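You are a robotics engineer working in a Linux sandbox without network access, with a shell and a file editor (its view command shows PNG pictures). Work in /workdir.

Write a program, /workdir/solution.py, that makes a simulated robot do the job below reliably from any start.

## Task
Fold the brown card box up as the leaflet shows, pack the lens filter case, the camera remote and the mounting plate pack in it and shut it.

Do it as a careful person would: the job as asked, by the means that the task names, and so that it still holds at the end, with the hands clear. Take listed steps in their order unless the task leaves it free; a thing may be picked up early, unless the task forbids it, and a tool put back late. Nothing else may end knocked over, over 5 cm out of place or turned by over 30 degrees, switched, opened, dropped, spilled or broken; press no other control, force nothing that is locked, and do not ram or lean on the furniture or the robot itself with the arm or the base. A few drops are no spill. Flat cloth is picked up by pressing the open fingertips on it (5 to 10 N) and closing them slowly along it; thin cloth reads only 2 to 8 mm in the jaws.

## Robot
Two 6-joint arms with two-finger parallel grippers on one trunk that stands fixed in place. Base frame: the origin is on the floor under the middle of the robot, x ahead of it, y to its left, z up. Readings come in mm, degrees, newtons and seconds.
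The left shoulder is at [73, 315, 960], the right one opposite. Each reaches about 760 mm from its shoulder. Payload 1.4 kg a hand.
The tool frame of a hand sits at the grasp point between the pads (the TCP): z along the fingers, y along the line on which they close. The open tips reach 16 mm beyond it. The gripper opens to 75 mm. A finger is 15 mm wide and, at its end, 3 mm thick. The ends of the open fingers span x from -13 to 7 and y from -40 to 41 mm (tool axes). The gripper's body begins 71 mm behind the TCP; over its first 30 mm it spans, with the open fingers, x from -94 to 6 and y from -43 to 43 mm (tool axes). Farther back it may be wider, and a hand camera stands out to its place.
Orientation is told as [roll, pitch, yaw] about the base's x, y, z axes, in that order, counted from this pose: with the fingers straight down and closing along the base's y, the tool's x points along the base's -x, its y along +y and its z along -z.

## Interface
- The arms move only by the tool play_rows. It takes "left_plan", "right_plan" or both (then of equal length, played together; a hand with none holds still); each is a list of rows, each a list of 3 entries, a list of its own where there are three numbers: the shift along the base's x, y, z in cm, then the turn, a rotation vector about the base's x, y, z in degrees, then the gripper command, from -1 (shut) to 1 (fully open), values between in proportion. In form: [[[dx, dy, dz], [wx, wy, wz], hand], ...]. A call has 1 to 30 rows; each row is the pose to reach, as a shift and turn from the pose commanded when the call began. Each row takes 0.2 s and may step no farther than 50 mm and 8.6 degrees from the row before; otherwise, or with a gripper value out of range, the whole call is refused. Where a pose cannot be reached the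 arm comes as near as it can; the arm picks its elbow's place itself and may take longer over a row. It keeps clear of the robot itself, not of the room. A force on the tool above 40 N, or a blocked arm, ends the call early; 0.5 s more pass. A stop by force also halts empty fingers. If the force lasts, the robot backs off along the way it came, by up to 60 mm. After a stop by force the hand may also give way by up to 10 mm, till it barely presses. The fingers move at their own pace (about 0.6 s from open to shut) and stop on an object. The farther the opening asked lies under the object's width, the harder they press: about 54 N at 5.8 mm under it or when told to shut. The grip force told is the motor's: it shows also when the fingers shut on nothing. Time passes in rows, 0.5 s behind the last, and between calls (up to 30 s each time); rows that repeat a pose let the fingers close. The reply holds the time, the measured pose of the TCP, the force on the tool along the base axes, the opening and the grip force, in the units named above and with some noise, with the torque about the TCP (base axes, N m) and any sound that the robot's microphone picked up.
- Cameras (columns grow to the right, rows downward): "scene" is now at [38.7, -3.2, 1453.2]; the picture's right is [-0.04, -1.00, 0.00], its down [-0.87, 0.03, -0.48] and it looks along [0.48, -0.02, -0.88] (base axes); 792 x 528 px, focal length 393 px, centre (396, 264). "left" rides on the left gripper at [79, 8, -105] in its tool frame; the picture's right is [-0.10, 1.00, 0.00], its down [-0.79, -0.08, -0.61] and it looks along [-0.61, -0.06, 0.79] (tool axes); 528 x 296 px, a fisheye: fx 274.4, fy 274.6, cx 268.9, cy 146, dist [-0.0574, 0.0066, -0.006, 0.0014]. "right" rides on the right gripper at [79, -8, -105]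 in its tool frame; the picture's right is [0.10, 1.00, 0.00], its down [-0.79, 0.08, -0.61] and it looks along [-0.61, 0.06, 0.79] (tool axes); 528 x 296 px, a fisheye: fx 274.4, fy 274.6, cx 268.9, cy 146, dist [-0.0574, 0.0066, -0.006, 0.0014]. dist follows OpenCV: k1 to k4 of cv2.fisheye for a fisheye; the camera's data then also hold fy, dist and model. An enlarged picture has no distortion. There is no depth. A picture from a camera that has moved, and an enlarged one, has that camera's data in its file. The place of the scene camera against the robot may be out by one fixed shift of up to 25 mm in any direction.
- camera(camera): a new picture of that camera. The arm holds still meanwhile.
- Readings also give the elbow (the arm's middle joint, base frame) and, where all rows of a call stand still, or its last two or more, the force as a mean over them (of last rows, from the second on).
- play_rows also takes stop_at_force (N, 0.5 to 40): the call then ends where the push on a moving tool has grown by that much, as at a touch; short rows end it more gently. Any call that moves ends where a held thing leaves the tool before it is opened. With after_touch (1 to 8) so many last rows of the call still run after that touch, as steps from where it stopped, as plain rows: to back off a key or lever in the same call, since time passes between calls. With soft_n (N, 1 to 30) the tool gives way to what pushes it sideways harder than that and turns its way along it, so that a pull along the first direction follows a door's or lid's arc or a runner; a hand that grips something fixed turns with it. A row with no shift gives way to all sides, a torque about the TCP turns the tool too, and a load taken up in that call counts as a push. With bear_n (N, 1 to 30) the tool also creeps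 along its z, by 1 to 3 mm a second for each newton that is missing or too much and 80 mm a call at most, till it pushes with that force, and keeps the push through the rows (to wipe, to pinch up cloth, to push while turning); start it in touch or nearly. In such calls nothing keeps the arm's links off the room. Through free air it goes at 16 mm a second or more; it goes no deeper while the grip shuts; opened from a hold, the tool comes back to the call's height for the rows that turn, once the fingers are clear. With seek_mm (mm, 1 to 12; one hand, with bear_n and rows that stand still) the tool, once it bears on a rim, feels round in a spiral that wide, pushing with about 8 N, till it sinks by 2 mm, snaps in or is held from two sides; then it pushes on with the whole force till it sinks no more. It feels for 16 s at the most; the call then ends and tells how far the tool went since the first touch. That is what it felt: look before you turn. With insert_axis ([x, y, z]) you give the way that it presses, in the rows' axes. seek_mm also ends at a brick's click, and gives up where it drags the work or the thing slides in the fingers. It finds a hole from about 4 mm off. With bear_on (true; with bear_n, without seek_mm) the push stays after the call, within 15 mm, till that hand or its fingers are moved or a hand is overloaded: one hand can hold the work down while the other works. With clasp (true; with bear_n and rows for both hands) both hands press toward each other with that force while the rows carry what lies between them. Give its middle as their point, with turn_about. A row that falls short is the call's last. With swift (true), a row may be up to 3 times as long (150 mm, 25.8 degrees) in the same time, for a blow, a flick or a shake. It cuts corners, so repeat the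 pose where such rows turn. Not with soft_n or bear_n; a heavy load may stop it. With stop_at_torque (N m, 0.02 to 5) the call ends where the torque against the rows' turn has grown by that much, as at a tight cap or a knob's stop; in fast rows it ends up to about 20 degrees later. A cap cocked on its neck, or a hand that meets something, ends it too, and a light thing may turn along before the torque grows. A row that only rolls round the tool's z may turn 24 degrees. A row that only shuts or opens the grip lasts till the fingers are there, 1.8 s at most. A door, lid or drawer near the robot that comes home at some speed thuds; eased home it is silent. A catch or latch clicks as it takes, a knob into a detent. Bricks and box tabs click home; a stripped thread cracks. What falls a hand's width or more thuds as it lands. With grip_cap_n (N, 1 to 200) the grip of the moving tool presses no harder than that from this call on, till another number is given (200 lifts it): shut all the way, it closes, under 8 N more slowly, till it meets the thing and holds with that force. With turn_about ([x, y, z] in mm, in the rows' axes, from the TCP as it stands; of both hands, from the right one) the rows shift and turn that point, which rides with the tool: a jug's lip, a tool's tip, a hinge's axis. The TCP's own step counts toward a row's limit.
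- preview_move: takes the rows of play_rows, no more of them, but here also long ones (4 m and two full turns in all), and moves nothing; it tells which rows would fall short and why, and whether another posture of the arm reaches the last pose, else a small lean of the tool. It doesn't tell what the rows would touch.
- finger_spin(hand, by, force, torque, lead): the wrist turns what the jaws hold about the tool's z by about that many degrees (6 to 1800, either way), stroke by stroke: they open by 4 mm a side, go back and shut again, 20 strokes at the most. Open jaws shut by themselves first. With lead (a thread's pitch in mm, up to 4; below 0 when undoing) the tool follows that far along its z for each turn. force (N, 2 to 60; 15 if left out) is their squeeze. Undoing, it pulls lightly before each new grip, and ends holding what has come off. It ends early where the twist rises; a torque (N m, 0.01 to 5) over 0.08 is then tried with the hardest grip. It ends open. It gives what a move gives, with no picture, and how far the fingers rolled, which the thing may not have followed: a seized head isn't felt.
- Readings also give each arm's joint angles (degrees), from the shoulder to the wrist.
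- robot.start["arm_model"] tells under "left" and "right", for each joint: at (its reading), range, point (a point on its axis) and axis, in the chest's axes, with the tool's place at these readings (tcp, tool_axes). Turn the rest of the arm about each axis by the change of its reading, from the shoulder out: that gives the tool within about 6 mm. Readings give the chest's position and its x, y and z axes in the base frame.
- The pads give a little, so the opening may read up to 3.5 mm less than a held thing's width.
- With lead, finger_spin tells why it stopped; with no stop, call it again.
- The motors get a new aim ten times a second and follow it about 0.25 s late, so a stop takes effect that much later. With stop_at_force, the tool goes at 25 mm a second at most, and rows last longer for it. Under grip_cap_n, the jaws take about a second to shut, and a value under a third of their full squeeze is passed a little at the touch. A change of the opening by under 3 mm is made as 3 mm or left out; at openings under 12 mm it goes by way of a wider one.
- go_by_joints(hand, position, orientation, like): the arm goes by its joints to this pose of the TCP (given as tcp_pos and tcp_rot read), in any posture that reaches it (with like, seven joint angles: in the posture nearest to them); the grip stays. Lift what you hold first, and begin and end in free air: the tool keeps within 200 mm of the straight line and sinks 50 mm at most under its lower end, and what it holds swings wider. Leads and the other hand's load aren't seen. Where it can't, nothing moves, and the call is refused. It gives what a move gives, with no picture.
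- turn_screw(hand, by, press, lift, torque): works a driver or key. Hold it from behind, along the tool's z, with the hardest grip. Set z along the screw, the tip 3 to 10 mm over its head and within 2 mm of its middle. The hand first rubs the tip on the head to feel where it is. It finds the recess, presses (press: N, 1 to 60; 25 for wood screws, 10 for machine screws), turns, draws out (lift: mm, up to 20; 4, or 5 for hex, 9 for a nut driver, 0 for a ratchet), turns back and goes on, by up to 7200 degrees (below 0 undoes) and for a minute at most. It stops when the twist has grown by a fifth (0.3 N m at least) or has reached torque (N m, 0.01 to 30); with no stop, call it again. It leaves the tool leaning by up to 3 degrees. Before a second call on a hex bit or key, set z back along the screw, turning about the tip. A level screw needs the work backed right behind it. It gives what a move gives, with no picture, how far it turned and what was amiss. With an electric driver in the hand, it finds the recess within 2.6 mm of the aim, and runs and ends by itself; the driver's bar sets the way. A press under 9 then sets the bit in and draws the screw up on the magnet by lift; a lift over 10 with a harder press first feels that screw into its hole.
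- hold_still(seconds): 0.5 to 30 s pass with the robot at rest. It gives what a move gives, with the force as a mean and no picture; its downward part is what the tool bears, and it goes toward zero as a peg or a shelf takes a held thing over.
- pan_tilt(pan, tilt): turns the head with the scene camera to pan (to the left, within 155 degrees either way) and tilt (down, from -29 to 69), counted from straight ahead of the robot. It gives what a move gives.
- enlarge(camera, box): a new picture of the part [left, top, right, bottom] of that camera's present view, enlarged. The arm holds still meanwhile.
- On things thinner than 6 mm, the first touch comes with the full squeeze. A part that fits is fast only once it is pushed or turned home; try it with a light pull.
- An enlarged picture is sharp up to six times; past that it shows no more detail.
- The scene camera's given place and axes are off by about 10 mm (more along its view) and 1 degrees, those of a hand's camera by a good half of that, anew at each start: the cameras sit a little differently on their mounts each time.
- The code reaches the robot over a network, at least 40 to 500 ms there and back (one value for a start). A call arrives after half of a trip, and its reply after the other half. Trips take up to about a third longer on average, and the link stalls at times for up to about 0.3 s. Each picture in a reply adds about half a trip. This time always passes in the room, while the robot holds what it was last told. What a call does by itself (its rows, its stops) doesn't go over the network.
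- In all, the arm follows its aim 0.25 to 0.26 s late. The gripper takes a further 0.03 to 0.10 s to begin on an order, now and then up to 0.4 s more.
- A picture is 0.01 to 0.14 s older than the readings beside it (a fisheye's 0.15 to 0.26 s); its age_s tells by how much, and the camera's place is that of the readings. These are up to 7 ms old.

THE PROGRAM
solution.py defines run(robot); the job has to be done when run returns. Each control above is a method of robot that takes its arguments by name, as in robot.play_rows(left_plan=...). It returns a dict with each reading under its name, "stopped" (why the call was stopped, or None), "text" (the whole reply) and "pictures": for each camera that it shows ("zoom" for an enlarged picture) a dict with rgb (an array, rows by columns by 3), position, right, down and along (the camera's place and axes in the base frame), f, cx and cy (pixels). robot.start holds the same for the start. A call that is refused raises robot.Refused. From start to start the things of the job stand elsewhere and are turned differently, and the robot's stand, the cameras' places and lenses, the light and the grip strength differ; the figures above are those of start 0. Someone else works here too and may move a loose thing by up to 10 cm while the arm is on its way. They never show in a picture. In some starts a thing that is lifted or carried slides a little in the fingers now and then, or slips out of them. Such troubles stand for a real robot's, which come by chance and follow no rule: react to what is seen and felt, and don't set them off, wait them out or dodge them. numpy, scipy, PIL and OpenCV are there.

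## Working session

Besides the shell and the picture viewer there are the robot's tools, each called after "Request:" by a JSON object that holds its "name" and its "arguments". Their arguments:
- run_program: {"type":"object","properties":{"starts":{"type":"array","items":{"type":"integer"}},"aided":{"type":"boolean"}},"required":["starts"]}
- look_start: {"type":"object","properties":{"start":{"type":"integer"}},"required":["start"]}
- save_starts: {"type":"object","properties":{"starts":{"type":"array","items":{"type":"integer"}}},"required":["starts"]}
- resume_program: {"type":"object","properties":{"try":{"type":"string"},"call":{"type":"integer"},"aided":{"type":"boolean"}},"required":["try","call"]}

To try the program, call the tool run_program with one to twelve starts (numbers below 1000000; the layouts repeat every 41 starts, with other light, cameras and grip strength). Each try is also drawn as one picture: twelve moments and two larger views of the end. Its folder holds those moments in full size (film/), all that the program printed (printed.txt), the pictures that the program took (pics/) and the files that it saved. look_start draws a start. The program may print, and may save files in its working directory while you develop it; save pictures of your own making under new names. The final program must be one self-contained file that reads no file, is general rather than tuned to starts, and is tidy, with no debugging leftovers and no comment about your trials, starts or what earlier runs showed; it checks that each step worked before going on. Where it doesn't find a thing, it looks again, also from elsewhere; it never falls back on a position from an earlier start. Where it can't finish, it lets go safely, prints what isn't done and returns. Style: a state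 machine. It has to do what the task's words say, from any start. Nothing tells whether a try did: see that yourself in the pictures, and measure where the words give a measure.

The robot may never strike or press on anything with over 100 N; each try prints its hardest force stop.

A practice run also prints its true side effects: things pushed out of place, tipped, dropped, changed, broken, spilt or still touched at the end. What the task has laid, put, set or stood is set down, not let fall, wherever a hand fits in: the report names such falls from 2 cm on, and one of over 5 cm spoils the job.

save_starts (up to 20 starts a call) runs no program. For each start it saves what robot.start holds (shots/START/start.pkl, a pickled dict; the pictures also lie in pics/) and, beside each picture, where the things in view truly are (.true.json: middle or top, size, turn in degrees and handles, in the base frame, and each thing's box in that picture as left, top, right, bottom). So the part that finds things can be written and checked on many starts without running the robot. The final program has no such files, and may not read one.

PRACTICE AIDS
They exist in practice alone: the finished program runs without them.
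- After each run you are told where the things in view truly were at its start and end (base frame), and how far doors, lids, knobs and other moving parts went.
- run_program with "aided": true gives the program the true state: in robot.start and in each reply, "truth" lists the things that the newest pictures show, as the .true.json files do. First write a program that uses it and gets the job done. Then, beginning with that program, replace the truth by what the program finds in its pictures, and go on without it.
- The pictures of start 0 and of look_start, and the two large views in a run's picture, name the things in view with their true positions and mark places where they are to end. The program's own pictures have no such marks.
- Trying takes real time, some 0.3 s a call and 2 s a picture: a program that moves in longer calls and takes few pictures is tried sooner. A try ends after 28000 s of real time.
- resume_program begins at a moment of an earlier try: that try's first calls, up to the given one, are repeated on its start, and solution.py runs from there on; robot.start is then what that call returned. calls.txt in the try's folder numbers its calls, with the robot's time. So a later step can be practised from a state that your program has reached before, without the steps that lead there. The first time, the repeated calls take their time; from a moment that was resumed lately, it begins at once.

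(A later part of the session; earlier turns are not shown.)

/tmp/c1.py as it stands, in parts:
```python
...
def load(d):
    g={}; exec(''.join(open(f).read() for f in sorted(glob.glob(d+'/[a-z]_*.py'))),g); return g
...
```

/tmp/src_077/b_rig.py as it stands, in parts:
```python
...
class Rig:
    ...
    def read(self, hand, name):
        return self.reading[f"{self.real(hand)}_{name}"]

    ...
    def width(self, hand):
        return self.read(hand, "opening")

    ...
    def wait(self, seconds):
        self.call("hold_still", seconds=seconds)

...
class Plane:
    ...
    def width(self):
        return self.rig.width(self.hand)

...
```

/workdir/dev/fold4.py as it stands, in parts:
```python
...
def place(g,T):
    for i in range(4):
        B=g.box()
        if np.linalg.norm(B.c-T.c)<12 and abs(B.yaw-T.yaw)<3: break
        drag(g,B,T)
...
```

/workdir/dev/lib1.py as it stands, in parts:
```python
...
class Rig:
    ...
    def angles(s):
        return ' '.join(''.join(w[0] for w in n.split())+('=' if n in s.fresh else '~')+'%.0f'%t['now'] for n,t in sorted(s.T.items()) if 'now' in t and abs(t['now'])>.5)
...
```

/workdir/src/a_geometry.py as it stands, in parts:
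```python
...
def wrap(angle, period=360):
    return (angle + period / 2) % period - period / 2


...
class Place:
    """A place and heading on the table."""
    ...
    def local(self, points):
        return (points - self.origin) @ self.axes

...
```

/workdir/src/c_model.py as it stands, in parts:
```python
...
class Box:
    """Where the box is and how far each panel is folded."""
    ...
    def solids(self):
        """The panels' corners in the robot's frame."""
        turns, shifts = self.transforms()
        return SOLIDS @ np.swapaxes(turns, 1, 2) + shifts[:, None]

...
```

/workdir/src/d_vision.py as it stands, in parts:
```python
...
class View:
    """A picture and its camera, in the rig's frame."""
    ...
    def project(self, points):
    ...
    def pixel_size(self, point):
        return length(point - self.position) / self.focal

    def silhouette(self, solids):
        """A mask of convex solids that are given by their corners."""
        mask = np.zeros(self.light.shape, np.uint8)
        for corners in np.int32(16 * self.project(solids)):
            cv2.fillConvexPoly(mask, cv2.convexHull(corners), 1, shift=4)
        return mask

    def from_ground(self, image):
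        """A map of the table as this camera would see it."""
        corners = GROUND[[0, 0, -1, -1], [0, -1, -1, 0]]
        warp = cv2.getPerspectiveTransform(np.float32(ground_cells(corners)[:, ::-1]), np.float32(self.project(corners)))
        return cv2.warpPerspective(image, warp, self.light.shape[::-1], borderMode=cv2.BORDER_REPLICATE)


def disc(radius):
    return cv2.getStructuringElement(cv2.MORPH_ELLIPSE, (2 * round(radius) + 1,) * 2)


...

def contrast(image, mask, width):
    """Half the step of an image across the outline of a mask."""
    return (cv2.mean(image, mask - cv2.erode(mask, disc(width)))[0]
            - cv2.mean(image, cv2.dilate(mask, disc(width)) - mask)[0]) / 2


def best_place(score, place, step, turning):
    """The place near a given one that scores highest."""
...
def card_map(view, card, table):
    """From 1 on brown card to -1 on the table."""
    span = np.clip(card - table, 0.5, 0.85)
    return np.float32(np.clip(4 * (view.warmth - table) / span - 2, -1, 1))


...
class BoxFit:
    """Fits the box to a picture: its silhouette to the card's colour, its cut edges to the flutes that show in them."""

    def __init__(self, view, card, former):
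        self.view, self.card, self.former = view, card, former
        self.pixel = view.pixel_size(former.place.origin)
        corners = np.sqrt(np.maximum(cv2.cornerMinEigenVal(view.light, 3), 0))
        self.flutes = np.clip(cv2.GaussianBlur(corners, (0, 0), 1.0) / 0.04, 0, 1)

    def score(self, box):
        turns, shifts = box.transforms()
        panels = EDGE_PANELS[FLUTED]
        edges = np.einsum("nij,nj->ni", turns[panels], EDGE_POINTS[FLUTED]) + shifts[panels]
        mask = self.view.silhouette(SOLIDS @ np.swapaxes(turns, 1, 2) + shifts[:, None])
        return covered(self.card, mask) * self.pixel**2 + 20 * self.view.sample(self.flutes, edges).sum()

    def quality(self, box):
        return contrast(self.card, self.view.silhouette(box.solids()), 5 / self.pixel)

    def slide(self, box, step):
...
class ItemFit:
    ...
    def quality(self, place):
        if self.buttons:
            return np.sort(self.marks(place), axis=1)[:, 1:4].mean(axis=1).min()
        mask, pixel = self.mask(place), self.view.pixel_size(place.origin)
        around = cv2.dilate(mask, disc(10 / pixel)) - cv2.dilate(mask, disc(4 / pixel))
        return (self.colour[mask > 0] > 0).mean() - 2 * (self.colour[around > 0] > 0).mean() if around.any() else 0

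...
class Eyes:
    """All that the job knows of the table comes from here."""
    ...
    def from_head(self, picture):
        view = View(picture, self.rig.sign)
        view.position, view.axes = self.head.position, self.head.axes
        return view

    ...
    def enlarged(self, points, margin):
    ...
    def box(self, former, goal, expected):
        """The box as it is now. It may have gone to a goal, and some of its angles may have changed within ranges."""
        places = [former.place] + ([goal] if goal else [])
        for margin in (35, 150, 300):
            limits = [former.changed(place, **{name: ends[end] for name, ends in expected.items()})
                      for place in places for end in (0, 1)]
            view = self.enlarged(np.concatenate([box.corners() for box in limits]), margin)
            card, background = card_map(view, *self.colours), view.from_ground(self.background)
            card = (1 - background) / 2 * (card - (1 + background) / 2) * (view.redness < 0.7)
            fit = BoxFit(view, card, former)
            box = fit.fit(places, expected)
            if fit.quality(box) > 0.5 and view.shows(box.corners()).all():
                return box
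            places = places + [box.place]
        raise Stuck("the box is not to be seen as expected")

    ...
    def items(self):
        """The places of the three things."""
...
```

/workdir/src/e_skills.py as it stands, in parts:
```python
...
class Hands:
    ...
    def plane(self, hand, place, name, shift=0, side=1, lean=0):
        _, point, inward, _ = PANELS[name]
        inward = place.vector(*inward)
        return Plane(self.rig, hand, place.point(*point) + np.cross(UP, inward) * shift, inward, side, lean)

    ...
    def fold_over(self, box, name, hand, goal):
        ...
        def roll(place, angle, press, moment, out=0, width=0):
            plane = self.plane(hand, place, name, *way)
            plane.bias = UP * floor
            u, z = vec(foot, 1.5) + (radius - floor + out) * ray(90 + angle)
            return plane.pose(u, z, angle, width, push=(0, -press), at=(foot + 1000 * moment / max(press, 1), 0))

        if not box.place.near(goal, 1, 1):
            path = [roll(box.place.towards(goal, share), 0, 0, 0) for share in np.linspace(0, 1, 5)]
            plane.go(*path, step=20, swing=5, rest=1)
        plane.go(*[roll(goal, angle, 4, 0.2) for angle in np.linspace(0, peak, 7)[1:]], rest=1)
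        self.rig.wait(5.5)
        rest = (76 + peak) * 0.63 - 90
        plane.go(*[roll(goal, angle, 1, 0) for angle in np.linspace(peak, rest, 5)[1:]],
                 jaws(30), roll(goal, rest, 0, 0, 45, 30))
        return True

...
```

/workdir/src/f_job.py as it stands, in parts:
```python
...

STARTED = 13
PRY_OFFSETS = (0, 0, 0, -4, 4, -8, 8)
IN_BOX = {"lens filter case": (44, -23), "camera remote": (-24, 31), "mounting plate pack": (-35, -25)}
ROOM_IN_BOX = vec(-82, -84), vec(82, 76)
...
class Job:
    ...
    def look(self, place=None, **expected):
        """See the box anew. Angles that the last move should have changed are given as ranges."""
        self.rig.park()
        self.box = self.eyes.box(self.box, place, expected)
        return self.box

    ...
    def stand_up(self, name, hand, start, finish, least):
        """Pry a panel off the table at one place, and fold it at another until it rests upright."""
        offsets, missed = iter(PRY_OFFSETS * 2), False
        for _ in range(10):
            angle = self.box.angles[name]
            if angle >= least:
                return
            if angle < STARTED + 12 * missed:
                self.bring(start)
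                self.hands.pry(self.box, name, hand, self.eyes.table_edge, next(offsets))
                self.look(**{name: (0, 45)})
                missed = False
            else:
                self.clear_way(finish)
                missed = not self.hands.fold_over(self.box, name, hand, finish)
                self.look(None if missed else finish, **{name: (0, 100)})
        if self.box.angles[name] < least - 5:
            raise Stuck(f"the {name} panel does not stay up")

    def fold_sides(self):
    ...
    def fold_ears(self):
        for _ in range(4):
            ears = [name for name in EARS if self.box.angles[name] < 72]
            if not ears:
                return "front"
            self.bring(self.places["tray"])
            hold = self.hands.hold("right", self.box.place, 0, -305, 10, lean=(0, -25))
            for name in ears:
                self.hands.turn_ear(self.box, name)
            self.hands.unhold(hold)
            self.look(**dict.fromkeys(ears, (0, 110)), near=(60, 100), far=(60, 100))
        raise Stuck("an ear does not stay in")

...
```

```bash
cd /workdir; tools/Q
```

```text
## 10 S(484,168,-30) edge285 D D D p n=13,f=2,c1=2 F@176=FALSE n=11 p n=19 F n=81,nf=0 p f=6 p f=14 <253 items pack (442,-369,34) | true (461,-374,-73) z0 tilt0> {262 fold_over left out of reach, row 14 joint 4 at its end ; short by 11.0 mm )} F f=80 f=82,nf=84,ff=89,fb=85,nb=84 p f=78,c3=8 p c3=18 LF c1=45,c3=46 {372 seat_tabs left out of reach, row 1 the arm can't take that pose from this posture; short by 0.0} {373 seat_tabs stopped in row 3 (left ): 45 N } {380 unhold roll_front right out of reach, row 12 the arm can't take that pose from this posture; sh} RF@358=FALSE n=92,f=88,c1=92,c3=78 {394 roll_front stopped in row 7 (left ): the held thing left the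 tool} RF@384=FALSE n=82,f=82,c1=56,c2=24,c3=88(TRUE@410 c3:71) {423 seat_tabs stopped in row 10 (left ): the held thing left the tool} RF pk:pack put:pack30 C f=88 {475 pry stopped in row 1 (right ): 40 N } p nw=12 p nf=82,nw=20 F nw=78 fl nw=92 p fw=15 F fw=80 fl fw=90 p fl=18 F fl=80 C RB c4=32,c5=14 pk:case put:case RAKE:remote RAKE:remote RAKE:remote RAKE:remote RAKE:remote RAKE:remote RAKE:remote RAKE:remote RAKE:remote RAKE:remote RAKE:remote RAKE:remote RAKE:remote RAKE:remote RAKE:remote 
  end 812 clock 1400.3 (439,129,-1) n=89 f=89 c1=90 c2=82 c3=97 nw=93 fw=92 fl=80 c4=35 c5=10 case [ 44.4 -22.2] z3 t0 remote [283.7 248. ] z0 t0 pack [ -39.7 -534.8] z0 t0
## 13 
    REFUSED go_by_joints it found no way there; nothing moved {125 travel table_views left out of reach, row 3 joint 4 at its end ; short by 27.0 mm and 2.0 degre} 
    REFUSED go_by_joints it found no way there; nothing moved {129 travel table_views left out of reach, row 7 joint 4 at its end ; short by 10.0 mm )} 
    REFUSED go_by_joints it found no way there; nothing moved 
    REFUSED go_by_joints it found no way there; nothing moved {137 travel table_views right out of reach, row 3 joint 4 at its end ; short by 26.0 mm and 1.0 degr} 
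    REFUSED go_by_joints it found no way there; nothing moved {141 travel table_views right out of reach, row 7 joint 4 at its end ; short by 10.0 mm )} 
    REFUSED go_by_joints it found no way there; nothing moved S(390,175,-2) edge198 
    REFUSED go_by_joints it found no way there; nothing moved 
    REFUSED go_by_joints it found no way there; nothing moved 
    REFUSED go_by_joints it found no way there; nothing moved 
    REFUSED go_by_joints it found no way there; nothing moved 
    REFUSED go_by_joints it found no way there; nothing moved 
    REFUSED go_by_joints it found no way there; nothing moved <175 items case (220,419,13) | true (226,408,-92) z0 tilt0> <175 items pack (396,-395,75) | true (392,-404,107) z0 tilt0> D p f=16 F f=78,ff=2 
    REFUSED go_by_joints it found no way there; nothing moved 
    REFUSED go_by_joints it found no way there; nothing moved 
    REFUSED go_by_joints it found no way there; nothing moved 
    REFUSED go_by_joints it found no way there; nothing moved 
    REFUSED go_by_joints it found no way there; nothing moved 
    REFUSED go_by_joints it found no way there; nothing moved C f=77 p n=12 {282 pry stopped in row 2 (left ): 40 N } p n=15 
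    REFUSED go_by_joints it found no way there; nothing moved 
    REFUSED go_by_joints it found no way there; nothing moved 
    REFUSED go_by_joints it found no way there; nothing moved 
    REFUSED go_by_joints it found no way there; nothing moved 
    REFUSED go_by_joints it found no way there; nothing moved 
    REFUSED go_by_joints it found no way there; nothing moved <314 items case (219,420,149) | true (226,408,-92) z0 tilt0> F n=60,nf=18(TRUE@325 n:78 nf:-0) 
    REFUSED go_by_joints it found no way there; nothing moved 
    REFUSED go_by_joints it found no way there; nothing moved 
    REFUSED go_by_joints it found no way there; nothing moved 
    REFUSED go_by_joints it found no way there; nothing moved 
    REFUSED go_by_joints it found no way there; nothing moved <348 items case (671,833,98) | true (226,408,-92) z0 tilt0> F n=65(TRUE@358 n:81) 
    REFUSED go_by_joints it found no way there; nothing moved <365 items case (746,676,85) | true (226,408,-92) z0 tilt0> F 
    REFUSED go_by_joints it found no way there; nothing moved 
    REFUSED go_by_joints it found no way there; nothing moved 
    REFUSED go_by_joints it found no way there; nothing moved 
    REFUSED go_by_joints it found no way there; nothing moved 
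    REFUSED go_by_joints it found no way there; nothing moved <399 items case (613,724,86) | true (226,408,-92) z0 tilt0> F 
    REFUSED go_by_joints it found no way there; nothing moved 
    REFUSED go_by_joints it found no way there; nothing moved 
    REFUSED go_by_joints it found no way there; nothing moved 
    REFUSED go_by_joints it found no way there; nothing moved 
    REFUSED go_by_joints it found no way there; nothing moved 
    REFUSED go_by_joints it found no way there; nothing moved <437 items case (218,418,159) | true (226,408,-92) z0 tilt0> F 
    REFUSED go_by_joints it found no way there; nothing moved 
    REFUSED go_by_joints it found no way there; nothing moved 
    REFUSED go_by_joints it found no way there; nothing moved 
    REFUSED go_by_joints it found no way there; nothing moved 
    REFUSED go_by_joints it found no way there; nothing moved 
    REFUSED go_by_joints it found no way there; nothing moved F 
    REFUSED go_by_joints it found no way there; nothing moved 
    REFUSED go_by_joints it found no way there; nothing moved 
    REFUSED go_by_joints it found no way there; nothing moved 
    REFUSED go_by_joints it found no way there; nothing moved 
    REFUSED go_by_joints it found no way there; nothing moved 
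    REFUSED go_by_joints it found no way there; nothing moved F 
    REFUSED go_by_joints it found no way there; nothing moved F 
  end 542 clock 751.4 (372,134,10) n=79 f=78 case [-104.4 294.6] z0 t0 remote [-11.2 368.5] z0 t0 pack [ -82. -533.9] z0 t0
## 14 S(344,131,10) edge192 D p f=10 p f=22 F f=80 C p n=10 p n=19 F n=64,nf=5(TRUE@239 n:79 nf:-1) F F F F F F F 
  end 323 clock 452.6 (394,141,11) n=81 f=78 case [285.2 -10.6] z0 t0 remote [ 46.9 325. ] z0 t0 pack [ 110.3 -627.6] z0 t0
## 18 S(479,260,-34) edge294 D n=2 D p n=14 F n=78 p p p f=16(TRUE@233 f:10) {244 fold_over left out of reach, row 14 joint 4 at its end ; short by 19.0 mm )} F f=77 nf=83,ff=89,fb=90,nb=90 C p c3=12 p f=76,c3=19 LF ff=86,c1=44,c3=42 {366 seat_tabs stopped in row 1 (left ): 40 N } {374 unhold roll_front right out of reach, row 12 the arm can't take that pose from this posture; sh} RF f=88 C nf=81,ff=82 p nw=15 F nw=66(TRUE@419 nw:79) fl nw=89 fl nw=95 p fw=22(TRUE@463 fw:15) F fw=79 fl fw=90 p fl=16 F fl=79 C fw=92 RB nf=82,c4=34,c5=10(TRUE@550 nf:90) pk:case put:case RAKE:remote RAKE:remote RAKE:remote RAKE:remote RAKE:remote RAKE:remote RAKE:remote RAKE:remote RAKE:remote RAKE:remote RAKE:remote RAKE:remote RAKE:remote RAKE:remote RAKE:remote 
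  end 749 clock 1016.2 (433,134,0) n=89 f=88 c1=90 c2=79 c3=100 nw=97 fw=92 fl=80 c4=34 c5=10 case [ 39. -21.] z3 t0 remote [299. 312.] z0 t0 pack [ 129. -546.] z0 t0
## 26 S(364,192,17) edge189 D p f=11 p f=22 F f=80 <185 items case (318,785,1) | true (236,454,-117) z0 tilt0> C f=78 p n=8 p n=18,nw=2 F n=62,f=84,ff=4,nb=4,q0.65(TRUE@234 n:79 POS [4.1 0.4] -0.7) F n=64,q0.65(TRUE@246 n:80) F f=83 F f=82 F F F n=65(TRUE@305 n:80) F (TRUE@317 POS [4.2 0.3] -1.4) 
  end 317 clock 524.1 (382,127,10) n=82 f=78 case [-81.1 340.3] z0 t0 remote [ 44.9 352.6] z0 t0 pack [-208.2 -282.1] z0 t0
## 28 S(394,154,-14) edge255 left views 14 pk:case put:case30 q0.60 D D p f=14 {196 fold_over left out of reach, row 14 joint 4 at its end ; short by 22.0 mm )} F f=79 C f=78 p n=10,nb=2 {230 pry stopped in row 4 (left ): 40 N } p n=19,nb=3 F n=78 n=80,f=79,nf=85,ff=89,fb=87,nb=84 p f=75,c3=9 
    REFUSED go_by_joints it found no way there; nothing moved {319 travel table_views left out of reach, row 2 joint 4 at its end ; short by 6.0 mm )} p f=72,c3=17 pk:pack put:pack30 LF c1=44,c3=40 RF C p nw=11 p nw=20 F nw=81 fl nw=94 p fw=4 p fw=8 p fw=33(TRUE@523 fw:20) F fw=78 fl fw=90 p fl=15 F fl=78 C RB c4=32,c5=14 pk:remote put:remote pk:case put:case pk:pack put:pack <662 items remote (430,115,150) | true (397,162,-91) z3 tilt0> SH ff=96,fl=53,c4=86,c5=96(TRUE@689 fl:88) 
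  end 689 clock 1001.3 (420,137,-1) n=90 f=90 c1=90 c2=80 c3=99 nw=92 fw=92 fl=88 c4=88 c5=92 case [ 43.4 -21.2] z3 t0 remote [-27.6 34.5] z3 t0 pack [-40.6 -22.7] z3 t0
## 3 S(507,-64,-19) edge270 pk:case put:case30 D D p n=8 p n=18 F n=79 p n=84,f=8,q0.60(TRUE@229 n:78 f:0) C n=82,f=4 p p f=6,q0.63 C f=2 {294 pry stopped in row 2 (left ): 40 N } p n=81 p <314 items case (395,856,131) | true (342,434,27) z0 tilt0> p f=22(TRUE@331 f:13) {341 fold_over left out of reach, row 13 joint 4 at its end ; short by 7.0 mm )} F f=77 f=78,nf=86,ff=90,fb=86,nb=85 p f=74,c3=6 p c3=15 LF c1=48,c3=40 {447 seat_tabs stopped in row 1 (left ): 40 N } {455 unhold roll_front right out of reach, row 11 the arm can't take that pose from this posture; sh} RF f=88 C p nw=14 F nw=81 fl nw=93 p fw=10 p fw=29(TRUE@539 fw:21) F fw=78 fl fw=90 fl fw=95 p fl=14 F fl=80 C RB fl=78,c4=28,c5=18 pk:case put:case RAKE:remote RAKE:remote RAKE:remote RAKE:remote RAKE:remote RAKE:remote RAKE:remote RAKE:remote RAKE:remote RAKE:remote RAKE:remote {779 rake stopped in row 9 (left ): 40 N } RAKE:remote RAKE:remote RAKE:remote RAKE:remote 
  end 816 clock 1161.0 (413,150,1) n=89 f=89 c1=90 c2=80 c3=100 nw=93 fw=96 fl=80 c4=34 c5=10 case [ 39.6 -21.7] z3 t0 remote [297.7 149.8] z0 t0 pack [ 118.6 -597.2] z0 t0
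## 32 S(497,-25,-12) edge333 right views 12 pk:case put:case30 pk:remote put:remote30 D p n=14,nw=2 F n=81,q0.59 p q0.59 p q0.59 p q0.57 p q0.57 {272 pry stopped in row 5 (left ): 40 N } p q0.55 p f=16,q0.56 {312 fold_over left out of reach, row 14 joint 4 at its end ; short by 14.0 mm )} F f=76,q0.60 f=78,nf=86,ff=90,fb=88,nb=86,q0.55 p c3=8,q0.56 p f=74,c3=12,q0.54(TRUE@388 c3:20) p c3=22,q0.54 LF ff=88,c1=44,c3=48,q0.60 {438 seat_tabs stopped in row 2 (left ): 40 N } {446 unhold roll_front right out of reach, row 11 the arm can't take that pose from this posture; sh} RF f=88,nf=83,ff=92,q0.62(TRUE@449 nf:90) C nf=82 p nw=20 F ff=82,nw=80 fl nw=94 p fw=16 F fw=81 fl fw=94 p fl=16 F fl=80 C fl=82 RB ff=83,nw=93,c4=35,c5=9(TRUE@602 ff:90) pk:remote put:remote <626 hover case (409,436,111) | true (402,432,-68) z0 tilt0> pk:case put:case pk:pack put:pack30 pk:pack put:pack <680 items pack (407,113,90) | true (394,111,90) z3 tilt0> <683 zoom pack None | true (394,111,90) z3 tilt0> SH fl=56,c4=85,c5=94(TRUE@707 fl:86) 
  end 707 clock 1112.8 (449,140,0) n=90 f=90 c1=90 c2=78 c3=101 nw=93 fw=93 fl=86 c4=88 c5=94 case [ 38. -23.] z3 t0 remote [-30. 32.] z3 t0 pack [-40. -22.] z3 t0
## 37 S(432,29,-12) edge246 pk:case put:case30 pk:remote put:remote30 D D p n=11 p n=19 F n=78 p f=13 {259 fold_over left out of reach, row 14 joint 4 at its end ; short by 13.0 mm )} F f=80 nf=87,ff=90,fb=88,nb=90 p f=78,c3=4 <318 items case (308,592,137) | true (314,600,50) z0 tilt0> p f=76,c3=10 p f=74,c3=20 LF c1=48,c3=40 {382 seat_tabs stopped in row 2 (left ): 40 N } {390 unhold roll_front right out of reach, row 11 the arm can't take that pose from this posture; sh} RF C nb=88 p nw=12 p nw=20 F nw=80 fl nw=92 p fw=18 F fw=81 fl fw=92 p fl=12 p fl=21 F fl=80 C nf=83(TRUE@554 nf:90) RB c4=32,c5=14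 pk:case put:case pk:remote put:remote <627 hover pack None | true (635,-399,87) z0 tilt0> pk:pack put:pack30 pk:pack put:pack <663 zoom pack None | true (391,108,89) z3 tilt0> SH fl=51,c4=86,c5=96(TRUE@687 fl:88) 
  end 687 clock 988.3 (440,127,-2) n=90 f=90 c1=90 c2=79 c3=100 nw=92 fw=92 fl=88 c4=88 c5=92 case [ 39.8 -21.6] z3 t0 remote [-23.1 30.2] z3 t0 pack [-37.1 -25.3] z3 t0
## 38 S(526,39,8) edge342 pk:case put:case30 pk:remote put:remote30 D D p n=10 p n=20 F n=80,q0.57 p f=16,q0.59 F 
    lowq 0.49 (413,135,10) n=80 f=78 
    lowq 0.45 (412,134,11) n=80 f=74 
    lowq 0.46 (412,135,10) n=80 f=73 
  end 263 clock 317.7 (420,133,10) n=78 f=81 case [ 61.4 308. ] z0 t0 remote [167.9 301.4] z0 t0 pack [ 25.9 -584.4] z0 t0
```

```bash
cd /workdir && cat > /tmp/d.py <<'E'
import sys,glob,json,pickle,re,os
exec(''.join(open(f).read() for f in sorted(glob.glob('/workdir/src/[a-z]_*.py'))))
np.set_printoptions(precision=1,suppress=True,linewidth=200)
class Run:
    def __init__(s,name):
        s.d='/workdir/runs/'+name; s.D=pickle.load(open(s.d+'/data.pkl','rb')); s.S=[e for e in s.D if e['tag']=='survey'][-1]; s.sign=s.S['sign']
        calls=[l.split() for l in open(s.d+'/calls.txt') if l[0].isdigit()]; s.calls={int(c[0]):c[3] for c in calls}
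        pics=sorted([f for f in glob.glob(s.d+'/pics/*.png') if not os.path.basename(f).startswith('000')],key=lambda f:int(os.path.basename(f).split('_')[0]))
        ns=[n for n,c in s.calls.items() if c in('camera','enlarge')]; s.pics=dict(zip(ns[::-1],pics[::-1])); s.ok=len(ns)==len(pics)
    def pic(s,n):
        f=s.pics[n]; j=json.load(open(f[:-3]+'json')); j['rgb']=cv2.imread(f)[...,::-1]
        for k in('position','right','down','along'): j[k]=np.array(j[k])
        return j
    def eyes(s):
        class R: sign=s.sign
        e=Eyes(R); n=min(k for k,f in s.pics.items() if 'scene' in f and k>100); e.head=View(s.pic(n),s.sign); e.head.position,e.head.axes=s.S['head'][:2]
        e.colours=s.S['colours']; e.background=np.float32(s.S['background']); e.table_edge=s.S['edge']; e.room=cv2.imread(s.d+'/room.png',0)[::-1,::-1]/3.; return e
def mk(t): return Box(Place(*t[:3]),t[3])
def draw(im,v,b,c):
    for S in b.solids():
        p=v.project((S[::2]+S[1::2])/2); cv2.polylines(im,[np.int32(p*16)],True,c,1,cv2.LINE_AA,4)
E
cat > /tmp/v1.py <<'E'
exec(open('/tmp/d.py').read())
rows=[]
for name,n in(('080_start14',239),('080_start26',234),('080_start3',229)):
    r=Run(name); e=r.eyes(); E=[x for x in r.D if x['tag']=='box' and x['n']==n][0]; p=r.pic(n); v=e.from_head(p)
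    im=np.ascontiguousarray(p['rgb'][:,::r.sign,::-1]); raw=im.copy(); c=card_map(v,*e.colours); c=cv2.cvtColor(np.uint8(127+127*c),cv2.COLOR_GRAY2BGR)
    draw(c,v,mk(E['now']),(0,0,255)); draw(c,v,mk(E['true']),(0,200,0)); print(r.ok,e.colours)
    rows.append(np.hstack([cv2.resize(x[60:470],(640,331),interpolation=cv2.INTER_AREA) for x in(raw,c)]))
cv2.imwrite('view/a.png',np.vstack(rows))
E
python3 /tmp/v1.py
```

```text
True (np.float32(0.48909676), np.float32(-0.29235595))
True (np.float32(0.6788016), np.float32(-0.3990604))
True (np.float32(0.42433307), np.float32(-0.3850866))
```

View /workdir/view/a.png

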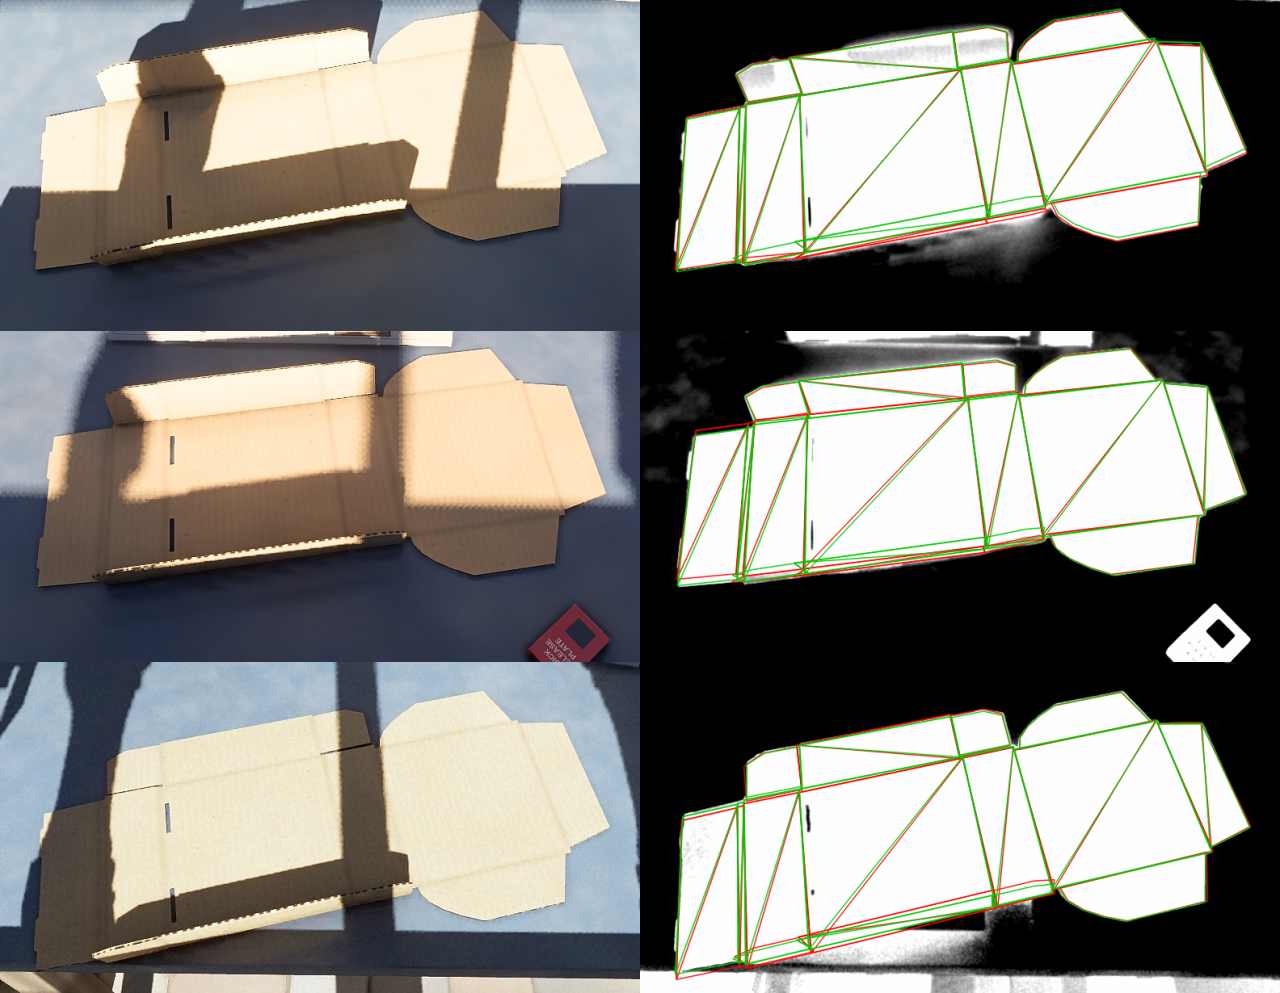

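```bash
cd /workdir && cat > /tmp/v2.py <<'E'
exec(open('/tmp/d.py').read())
out={}
for d in sorted(glob.glob('runs/077*')+glob.glob('runs/080*')):
    r=Run(d[5:]); e=r.eyes(); C=[];T=[]
    for E in [x for x in r.D if x['tag']=='box'][::2]:
        v=e.from_head(r.pic(E['n'])); m=v.silhouette(mk(E['true']).solids()); px=v.pixel_size(mk(E['true']).place.origin)
        bg=v.from_ground(e.background); F=np.stack([v.warmth,v.light,v.redness],-1)
        inn=cv2.erode(m,disc(5/px))-cv2.erode(m,disc(18/px)); o=(cv2.dilate(m,disc(18/px))-cv2.dilate(m,disc(5/px)))*(bg<-.8)
        C.append(F[inn>0][::7]); T.append(F[o>0][::7])
    out[d[9:]]=(np.vstack(C),np.vstack(T),e.colours)
    C,T,_=out[d[9:]]; s='%-8s c%.2f t%.2f'%(d[9:],*e.colours)
    for lo,hi in((0,3.9),(3.9,4.4),(4.4,4.9),(4.9,5.3),(5.3,6)):
        c=C[(C[:,1]>lo)&(C[:,1]<hi),0]; t=T[(T[:,1]>lo)&(T[:,1]<hi),0]
        s+=' | '+('%5.2f %5.2f'%tuple(np.percentile(t,(50,97))) if len(t)>100 else ' '*11)+' / '+('%4.2f %4.2f'%tuple(np.percentile(c,(3,50))) if len(c)>100 else ' '*9)
    print(s)
pickle.dump(out,open('/tmp/cols.pkl','wb'))
E
python3 /tmp/v2.py
```

```text
start0   c0.49 t-0.48 |             / 0.08 0.28 | -0.68 -0.45 / 0.06 0.31 | -0.48 -0.34 / 0.06 0.49 | -0.46 -0.34 / 0.45 0.64 | -0.43 -0.37 / 0.30 0.47
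start5   c0.55 t-0.23 | -0.53 -0.24 / 0.22 0.33 | -0.24  0.02 / 0.44 0.57 | -0.01  0.08 / 0.55 0.64 | -0.13 -0.07 / 0.61 0.77 |             / 0.27 0.41
start6   c0.55 t-0.17 | -0.19  0.05 / 0.41 0.93 | -0.16  0.05 / 0.49 0.59 | -0.12  0.10 / 0.68 0.97 | -0.18 -0.03 / 0.76 1.11 | -0.21  0.02 / 0.39 0.88
start8   c0.75 t-0.12 | -0.45 -0.02 / 0.25 0.38 | -0.13  0.12 / 0.37 0.76 |  0.12  0.25 / 0.66 0.76 |  0.02  0.10 / 0.90 1.14 |  0.08  0.18 / 0.32 0.61
start10  c0.46 t-0.23 | -0.27  0.09 / 0.40 0.54 | -0.21 -0.05 / 0.41 0.64 | -0.23 -0.11 / 0.50 0.86 | -0.25 -0.17 / 0.52 0.72 | -0.20 -0.14 / 0.21 0.29
start13  c0.44 t-0.35 | -0.25  0.24 / 0.17 0.55 | -0.31  0.10 / 0.30 0.44 | -0.03  0.04 / 0.47 0.57 | -0.35 -0.28 / 0.43 0.59 | -0.32 -0.27 / 0.13 0.36
start14  c0.49 t-0.29 | -0.29  0.18 / 0.33 0.46 | -0.35 -0.00 / 0.38 0.59 | -0.10  0.03 / 0.38 0.46 | -0.23 -0.14 / 0.42 0.66 | -0.20 -0.14 / 0.23 0.49
start18  c0.63 t-0.08 | -0.40 -0.05 / 0.42 0.63 | -0.13  0.05 / 0.49 0.70 | -0.12  0.05 / 0.61 0.82 | -0.11 -0.02 / 0.77 0.93 |             / 0.44 0.62
start26  c0.68 t-0.40 | -0.55 -0.30 / 0.16 0.25 | -0.43 -0.19 / 0.20 0.38 | -0.08 -0.01 / 0.32 0.42 | -0.19 -0.07 / 0.60 0.84 | -0.13  0.29 / 0.41 0.75
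start28  c0.44 t-0.29 | -0.34  0.13 / 0.24 0.45 | -0.30  0.24 / 0.31 0.39 | -0.19 -0.04 / 0.36 0.66 | -0.31 -0.21 / 0.56 0.77 |             / 0.32 0.48
start3   c0.42 t-0.39 | -0.40  0.10 / 0.27 0.47 | -0.31  0.23 / 0.21 0.36 | -0.22 -0.13 / 0.36 0.54 | -0.38 -0.24 / 0.53 0.75 | -0.34 -0.29 / 0.33 0.46
start32  c0.67 t-0.05 | -0.13  0.02 / 0.66 1.09 | -0.04  0.11 / 0.60 0.76 | -0.07  0.05 / 0.70 0.89 | -0.10  0.01 / 0.71 1.08 | -0.08 -0.00 / 0.55 0.73
start37  c0.39 t-0.48 | -0.69 -0.22 / 0.09 0.25 | -0.53 -0.29 / 0.14 0.44 | -0.41 -0.23 / 0.16 0.37 | -0.44 -0.32 / 0.45 0.59 |             / 0.25 0.39
start38  c0.55 t-0.19 | -0.18  0.09 /           | -0.15 -0.00 / 0.51 0.61 | -0.09  0.03 / 0.64 0.73 | -0.20 -0.11 / 0.45 0.76 | -0.17 -0.13 / 0.44 0.52
```

```bash
cd /workdir && cat > tools/bench.py <<'E'
import os; os.environ['OMP_NUM_THREADS']='1'; os.environ['OPENBLAS_NUM_THREADS']='1'
exec(open('/tmp/d.py').read()); cv2.setNumThreads(1)
# bench.py patchfile|- stride runs...
if sys.argv[1]!='-': exec(open(sys.argv[1]).read())
SH={'near':'n','far':'f','near front ear':'nf','far front ear':'ff','far back ear':'fb','near back ear':'nb','front':'c1','inner':'c3','near wing':'nw','far wing':'fw','flap':'fl','back':'c4','lid':'c5'}
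def one(name):
    r=Run(name); e=r.eyes(); res=[]; Es=[x for x in r.D if x['tag']=='box']; last=None; prev=None
    for i,E in enumerate(Es):
        T=mk(E['true']); key=tuple(int(T.angles[n]//4) for n in SH)+(int(T.place.x//8),); prior=mk(prev['true'] if prev else E['prior']); prev=E
        if key==last or i%int(sys.argv[2]): continue
        last=key; e.enlarged=lambda *a: e.from_head(r.pic(E['n'])); Q=[]
        q0=BoxFit.quality; BoxFit.quality=lambda s,b:(Q.append(q0(s,b)),1)[1]
        try: b=e.box(prior,E['goal'] and Place(*E['goal']),E['expected'])
        except Stuck: b=prior
        BoxFit.quality=q0
        shut=T.angles['lid']>60
        err={k:b.angles[n]-T.angles[n] for n,k in SH.items() if not(k in('c3','nf','ff') and T.angles['front']>80) and not shut and k not in('c4','c5')}
        err['c45']=b.angles['back']+b.angles['lid']-T.angles['back']-T.angles['lid']
        res.append((name,E['n'],T.place.local(b.place.origin)[:2],wrap(b.place.yaw-T.place.yaw),err,Q[0],{SH[n] for n in E['expected'] if n in SH}))
    return res
if __name__=='__main__':
    import multiprocessing as mp,time; t=time.time()
    names=[d[5:] for p in sys.argv[3:] for d in sorted(glob.glob('runs/'+p))]
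    R=sum(mp.get_context('fork').Pool(2).map(one,names,1),[])
    P=np.array([np.r_[x[2],x[3]] for x in R]); print(len(R),'fits %.0fs'%(time.time()-t),'pose mean',P.mean(0).round(2),'sd',P.std(0).round(2).tolist(),'max',abs(P).max(0),'qmin %.2f'%min(x[5] for x in R))
    print(' '.join('%s %.1f/%.1f/%.0f'%(k,np.mean(v),np.std(v),abs(v).max()) for k in list(SH.values())+['c45'] for v in [np.array([x[4][k] for x in R if k in x[4] and (k in x[6] or k=='c45')])] if len(v)))
    print('BAD',' '.join('%s@%d:%s'%(x[0].split('start')[1],x[1],','.join('%s%+.0f'%kv for kv in x[4].items() if abs(kv[1])>6.5)) for x in R if max(map(abs,x[4].values()))>6.5))
E
python3 tools/bench.py - 1 '077*' '080*'
```

```text
319 fits 40s pose mean [ 0.2  0.2 -0.1] sd [1.29, 0.65, 0.45] max [9.  2.3 1.8] qmin 0.36
n -4.2/7.3/19 f 0.3/2.7/8 nf -1.7/1.5/4 ff 0.6/1.2/2 fb 0.0/0.4/1 nb -0.3/1.1/3 c1 -0.9/2.0/4 c3 0.0/4.1/15 nw -1.0/2.4/13 fw 0.8/3.1/11 fl -0.0/1.0/2 c45 0.1/0.9/9
BAD 0@335:c3+7 0@361:c1-20 0@632:c45+9 5@355:c1-20 5@600:c45+7 6@223:n-9 6@379:c1-20 6@474:fw+7 8@384:c1-20 10@410:c3+15 10@438:c1-12 13@325:n-19,nf+18 13@358:n-16,nf+7 13@542:n-15,nf+9 14@239:n-15 14@251:n-16 14@263:n-14 14@275:n-14 14@287:n-15 14@299:n-15 18@377:c1-21 18@419:nw-13 18@463:fw+8 26@234:n-19,f+8,ff+7 26@246:n-17,f+7,ff+8 26@258:n-18,f+7 26@282:n-17 26@294:n-17 26@305:n-17,f+8 26@317:n-19,f+7 28@402:n-13,f-11,c1-20 28@523:fw+11 3@229:f+7 3@255:f+8 3@331:n-25,nf+22,nb+26 3@458:c1-17 3@539:fw+9 32@314:f-8 32@388:c3-8 32@449:n-14,f-13,nb+8,c1-18 37@393:c1-16
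```

```bash
cd /workdir && sed -i "s/; prev=E$/; prev=E\n        if E['prior'][3]['front']>85>prior.angles['front']: prior=mk(E['prior'])/" tools/bench.py && cat > /tmp/p1.py <<'E'
SIG,TH,BETA,FL=map(float,os.environ['P'].split())
def card_map2(view,card,table,px):
    w=view.warmth; hp=cv2.GaussianBlur(w,(0,0),.6/px)-cv2.GaussianBlur(w,(0,0),SIG/px)
    return np.float32(np.clip(card_map(view,card,table)+BETA*np.clip(hp/TH,-1,1),-9,9)/(1+BETA))
def box(self, former, goal, expected):
    places = [former.place] + ([goal] if goal else [])
    view=self.enlarged(); card, background = card_map2(view, *self.colours,view.pixel_size(former.place.origin)), view.from_ground(self.background)
    card = (1 - background) / 2 * (card - (1 + background) / 2) * (view.redness < 0.7)
    fit = BoxFit(view, card, former); fit.flutes*=FL
    box = fit.fit(places, expected); fit.quality(box); return box
Eyes.box=box
E
for p in "4 .08 1 1" "4 .08 2 1" "8 .12 2 1" "4 .08 0 3" "4 .08 2 3"; do echo "== $p"; P="$p" python3 tools/bench.py /tmp/p1.py 1 '077*' '080*' | cut -c1-420; done
```

```text
== 4 .08 1 1
319 fits 40s pose mean [ 0.2  0.2 -0.1] sd [0.82, 0.6, 0.39] max [6.7 2.3 2.1] qmin 0.46
n -2.5/5.3/19 f 0.4/2.7/9 nf -1.7/1.7/3 ff 1.1/1.1/2 fb 1.1/0.6/2 nb -0.4/1.0/3 c1 -0.9/2.0/4 c3 0.0/4.8/19 nw -1.0/2.4/13 fw 1.0/3.1/10 fl 0.5/1.0/3 c45 0.1/0.9/9
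BAD 0@335:c3+8 0@632:c45+9 5@600:c45+7 6@223:n-7 6@474:fw+8 10@410:c3+19 13@325:n-12 13@358:n-14 13@542:n-13 14@239:n-14 14@251:n-16 14@263:n-13 14@275:n-14 14@287:n-14 14@299:n-14 18@419:nw-13 18@463:fw+9 26@246:n-19,f+9,ff+8 28@523:fw+10 28@689:c45+7 3@539:fw+9 32@283:f+8 32@314:n+7,f-9 32@388:c3-8
== 4 .08 2 1
319 fits 52s pose mean [ 0.3  0.2 -0.1] sd [0.94, 0.59, 0.4] max [8.9 2.3 2.2] qmin 0.45
n -2.4/5.7/24 f 0.2/2.4/10 nf -1.7/1.7/4 ff 1.6/1.0/3 fb 2.2/1.4/4 nb -0.7/1.3/4 c1 -0.1/2.1/4 c3 -0.1/5.6/27 nw -1.1/2.4/13 fw 0.9/2.9/10 fl 0.5/1.4/4 c45 0.1/0.9/9
BAD 0@632:c45+9 5@600:c45+7 8@358:c3+7 10@410:c3+27 13@325:n-12 13@358:n-14 13@542:n-12 14@239:n-13 14@251:n-24,f+9,ff+8 14@263:n-13 14@275:n-14 14@287:n-14 14@299:n-14 18@419:nw-13 18@463:fw+10 26@246:n-19,f+9,ff+8 28@523:fw+10 28@689:c45+7 3@539:fw+8 32@314:n+7,f-10 32@388:c3-7
== 8 .12 2 1
319 fits 80s pose mean [ 0.2  0.2 -0.1] sd [0.72, 0.59, 0.38] max [3.8 2.3 1. ] qmin 0.48
n -2.1/5.0/16 f 0.1/2.3/9 nf -1.8/1.8/4 ff 1.6/1.0/4 fb 2.1/1.6/5 nb -0.3/0.9/2 c1 -0.5/1.9/4 c3 0.2/5.5/26 nw -1.0/2.5/13 fw 0.9/3.0/10 fl 0.5/1.1/3 c45 0.1/0.9/9
BAD 0@335:c3+7 0@632:c45+9 5@600:c45+7 6@223:n-8 6@474:fw+7 10@410:c3+26 13@325:n-12 13@358:n-14 13@542:n-13 14@239:n-14 14@251:n-16 14@263:n-13 14@275:n-14 14@287:n-14 14@299:n-14 18@419:nw-13 18@463:fw+10 28@523:fw+10 28@689:c45+8 3@539:fw+8 32@314:n+7,f-9 32@388:c3-8
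== 4 .08 0 3
319 fits 83s pose mean [ 0.1  0.3 -0.1] sd [1.07, 0.63, 0.41] max [7.2 2.7 1.8] qmin 0.46
n -0.6/4.6/18 f 0.8/3.9/18 nf -1.6/1.4/4 ff 0.8/1.3/3 fb -0.1/0.3/0 nb -0.6/1.4/4 c1 -0.3/1.8/4 c3 -0.5/3.9/14 nw -0.8/1.3/3 fw 0.8/3.0/12 fl 0.0/1.2/2 c45 0.1/0.9/8
BAD 0@632:c45+8 5@600:c45+7 6@474:fw+7 10@175:n+9 10@410:c3+14 13@325:n-18,nf+17 13@358:n-15 14@239:n-14 18@463:fw+8 26@246:n-18,f+8 28@523:fw+12 3@229:n+8,f+12 3@255:n+11,f+18 3@539:fw+7 32@314:n+8,f-11 32@388:c3-8
== 4 .08 2 3
319 fits 70s pose mean [ 0.1  0.2 -0.1] sd [0.97, 0.66, 0.38] max [7.4 2.8 1. ] qmin 0.39
n 0.4/2.2/9 f 0.4/2.8/14 nf -1.5/1.7/3 ff 1.6/0.8/3 fb 1.9/1.3/4 nb -0.6/1.2/4 c1 -0.5/2.9/7 c3 -0.4/4.7/18 nw -1.1/2.4/13 fw 1.1/2.8/9 fl 0.2/1.6/5 c45 0.2/1.0/9
BAD 0@632:c45+9 5@600:c45+7 6@353:c1-7,c3+11 6@474:fw+8 10@175:n+9 10@410:c3+18 18@419:nw-13 18@463:fw+9 28@523:fw+8 28@689:c45+9 3@539:fw+8 32@314:n+10,f-14 32@388:c3-8
```

```bash
cd /workdir && for p in "8 .12 2 2" "8 .12 2 3" "6 .15 3 2" "8 .2 3 2"; do echo "== $p"; P="$p" python3 tools/bench.py /tmp/p1.py 1 '077*' '080*' | cut -c1-420; done
```

```text
== 8 .12 2 2
319 fits 44s pose mean [ 0.1  0.2 -0.1] sd [0.8, 0.63, 0.38] max [4.9 2.7 1. ] qmin 0.46
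n -0.2/2.9/14 f 0.3/2.4/10 nf -1.8/1.9/4 ff 1.8/0.9/4 fb 2.0/1.3/4 nb -0.5/1.2/4 c1 -0.2/2.1/4 c3 -0.3/4.3/18 nw -1.1/2.4/13 fw 1.0/2.9/10 fl 0.4/1.1/2 c45 0.1/0.9/9
BAD 0@632:c45+9 5@600:c45+7 6@474:fw+7 10@410:c3+18 13@325:n-12 14@239:n-14 18@419:nw-13 18@463:fw+9 28@523:fw+10 3@539:fw+7 32@314:n+7,f-10 32@388:c3-7
== 8 .12 2 3
319 fits 43s pose mean [ 0.1  0.2 -0.1] sd [1.07, 0.66, 0.4] max [7.2 3.  2.2] qmin 0.41
n 0.2/3.3/19 f 0.3/2.7/14 nf -1.6/1.7/4 ff 1.8/0.9/4 fb 2.0/1.3/4 nb -0.7/1.1/4 c1 0.1/2.0/4 c3 -0.4/4.2/18 nw -0.8/1.2/3 fw 1.0/2.9/10 fl 0.2/1.6/5 c45 0.1/1.0/9
BAD 0@632:c45+9 5@600:c45+7 6@474:fw+7 10@175:n+9 10@410:c3+18 18@463:fw+9 26@246:n-19,f+10,ff+8 28@523:fw+10 28@689:c45+9 3@539:fw+7 32@314:n+10,f-14 32@388:c3-7
== 6 .15 3 2
319 fits 43s pose mean [ 0.2  0.2 -0.1] sd [0.98, 0.64, 0.39] max [7.2 2.4 2.1] qmin 0.39
n -0.6/3.7/19 f 0.3/2.7/14 nf -1.7/1.7/3 ff 1.9/0.9/4 fb 2.4/1.6/5 nb -0.5/1.5/4 c1 -0.9/2.1/4 c3 0.0/4.6/19 nw -0.8/1.3/4 fw 1.0/3.0/10 fl 0.6/1.2/3 c45 0.1/0.9/9
BAD 0@335:c3+7 0@632:c45+9 5@600:c45+7 6@474:fw+7 8@358:c3+7 10@175:n+9 10@410:c3+19 13@325:n-12 14@239:n-13 18@463:fw+10 26@246:n-19,f+9,ff+8 28@523:fw+10 3@539:fw+8 32@314:n+10,f-14 32@388:c3-7
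== 8 .2 3 2
319 fits 44s pose mean [ 0.1  0.3 -0.1] sd [0.95, 0.64, 0.4] max [6.7 3.1 2.1] qmin 0.41
n -0.4/3.8/19 f 0.3/2.5/12 nf -1.8/1.7/4 ff 1.8/1.0/4 fb 2.0/1.5/4 nb -0.7/1.4/4 c1 -0.6/2.0/4 c3 0.0/4.4/18 nw -0.8/1.3/5 fw 1.0/2.9/10 fl 0.4/1.5/4 c45 0.1/0.9/9
BAD 0@335:c3+7 0@632:c45+9 5@600:c45+7 10@175:n+9 10@410:c3+18 13@325:n-12 14@239:n-13 18@463:fw+9 26@246:n-19,f+9,ff+8 28@523:fw+10 3@539:fw+8 32@314:n+8,f-12 32@388:c3-8
```

```bash
cd /workdir && python3 - <<'E'
def sub(f,a,b,n=1):
    s=open(f).read(); assert s.count(a)>=1,(f,a); open(f,'w').write(s.replace(a,b,n))
V='src/d_vision.py'
sub(V,'''    """Fits the box to a picture: its silhouette to the card's colour, its cut edges to the flutes that show in them."""

    def __init__(self, view, card, former):
        self.view, self.card, self.former = view, card, former
        self.pixel = view.pixel_size(former.place.origin)
''','''    """Fits the box to a picture: its silhouette to the card's colour, its cut edges to their flutes.

    Sharp steps of colour count double, as sunlit card throws a soft brown glow on the table.
    Nothing counts where the background itself has the card's colour.
    """

    def __init__(self, view, colours, background, former):
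        self.view, self.former = view, former
        self.pixel = view.pixel_size(former.place.origin)
        fine, coarse = (cv2.GaussianBlur(view.warmth, (0, 0), size / self.pixel) for size in (0.6, 8))
        card = (card_map(view, *colours) + 2 * np.clip((fine - coarse) / 0.12, -1, 1)) / 3
        self.trust = (1 - view.from_ground(background)) / 2
        self.card = self.trust * (card - 1 + self.trust) * (view.redness < 0.7)
''')
sub(V,"self.pixel**2 + 20 * self","self.pixel**2 + 40 * self")
sub(V,'''        return contrast(self.card, self.view.silhouette(box.solids()), 5 / self.pixel)
''','''        """The step across the silhouette's outline, from 0 to 1."""
        mask, band = self.view.silhouette(box.solids()), disc(5 / self.pixel)
        within, around = mask - cv2.erode(mask, band), cv2.dilate(mask, band) - mask
        step = cv2.mean(self.card, within)[0] - cv2.mean(self.card, around)[0]
        return step / 2 / max(cv2.mean(self.trust, around)[0], 0.5)
''')
sub(V,'''def contrast(image, mask, width):
    """Half the step of an image across the outline of a mask."""
    return (cv2.mean(image, mask - cv2.erode(mask, disc(width)))[0]
            - cv2.mean(image, cv2.dilate(mask, disc(width)) - mask)[0]) / 2


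''','')
sub(V,'''            card, background = card_map(view, *self.colours), view.from_ground(self.background)
            card = (1 - background) / 2 * (card - (1 + background) / 2) * (view.redness < 0.7)
            fit = BoxFit(view, card, former)
''','''            fit = BoxFit(view, self.colours, self.background, former)
''')
F='src/f_job.py'
sub(F,'''**{name: (0, 100)})
''','''**{name: (0, 100)})
                if not missed and EDGE_ON < self.box.angles[name] < least:
                    self.look(**{name: (least, 100)})
''')
sub(F,"STARTED = 13\n","STARTED = 13\nEDGE_ON = 55\n")
sub(F,"near=(60, 100), far=(60, 100)","near=(70, 100), far=(70, 100)")
sub('src/e_skills.py','''        self.rig.wait(5.5)
        rest =''','''        self.rig.wait(5.5)
        held = 1 < plane.width() < 8 and plane.roll() > peak - 15
        rest =''')
sub('src/e_skills.py','''roll(goal, rest, 0, 0, 45, 30))
        return True''','''roll(goal, rest, 0, 0, 45, 30))
        return held''')
sub(F,"self.look(None if missed else finish, **{name: (0, 100)})","self.look(finish, **{name: (0, 100)})")
E
python3 tools/bench.py - 1 '077*' '080*' | cut -c1-400
cat > /tmp/v3.py <<'E'
exec(open('/tmp/d.py').read())
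r=Run('080_start13'); ns=[n for n in r.pics if 120<n<140][::-1]; print([(n,r.pics[n].split('_')[-1]) for n in ns])
a=cv2.imread(r.pics[[n for n in ns if 'scene' in r.pics[n]][0]])
f=sorted(glob.glob('runs/080_start10/film/*')); print(len(f),f[-3:])
b=cv2.imread(f[-2]); b=cv2.resize(b,(792,528))
cv2.imwrite('view/a.png',cv2.resize(np.hstack([a,b]),None,fx=.8,fy=.8,interpolation=cv2.INTER_AREA))
E
python3 /tmp/v3.py; tools/L 10 | grep -n -A3 rake | sed -n 1,8p
```

```text
319 fits 45s pose mean [ 0.1  0.2 -0.1] sd [0.8, 0.63, 0.38] max [4.9 2.7 1. ] qmin 0.61
n -0.2/2.9/14 f 0.3/2.4/10 nf -1.8/1.9/4 ff 1.8/0.9/4 fb 2.0/1.3/4 nb -0.5/1.2/4 c1 -0.2/2.1/4 c3 -0.3/4.3/18 nw -1.1/2.4/13 fw 1.0/2.9/10 fl 0.4/1.1/2 c45 0.1/0.9/9
BAD 0@632:c45+9 5@600:c45+7 6@474:fw+7 10@410:c3+18 13@325:n-12 14@239:n-14 18@419:nw-13 18@463:fw+9 28@523:fw+10 3@539:fw+7 32@314:n+7,f-10 32@388:c3-7
[(121, 'scene.png'), (122, 'scene.png'), (123, 'zoom.png'), (124, 'zoom.png'), (127, 'left.png'), (131, 'left.png'), (135, 'left.png'), (139, 'right.png')]
12 ['runs/080_start10/film/09_1268s.png', 'runs/080_start10/film/10_1334s.png', 'runs/080_start10/film/11_1401s.png']
126:650 rake camera remote (709,375,199)
127-    658 (423,133,-1)  | true nf:90
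128-    659 items pack (376,-405,72) | true (380,-403,-108) z0 tilt0
129:661 rake camera remote (709,375,203)
130-    669 (423,133,-1)  | true nf:90
131:672 rake camera remote (708,378,202)
132-    680 (423,133,-1)  | true nf:90
133:683 rake camera remote (709,376,205)
```

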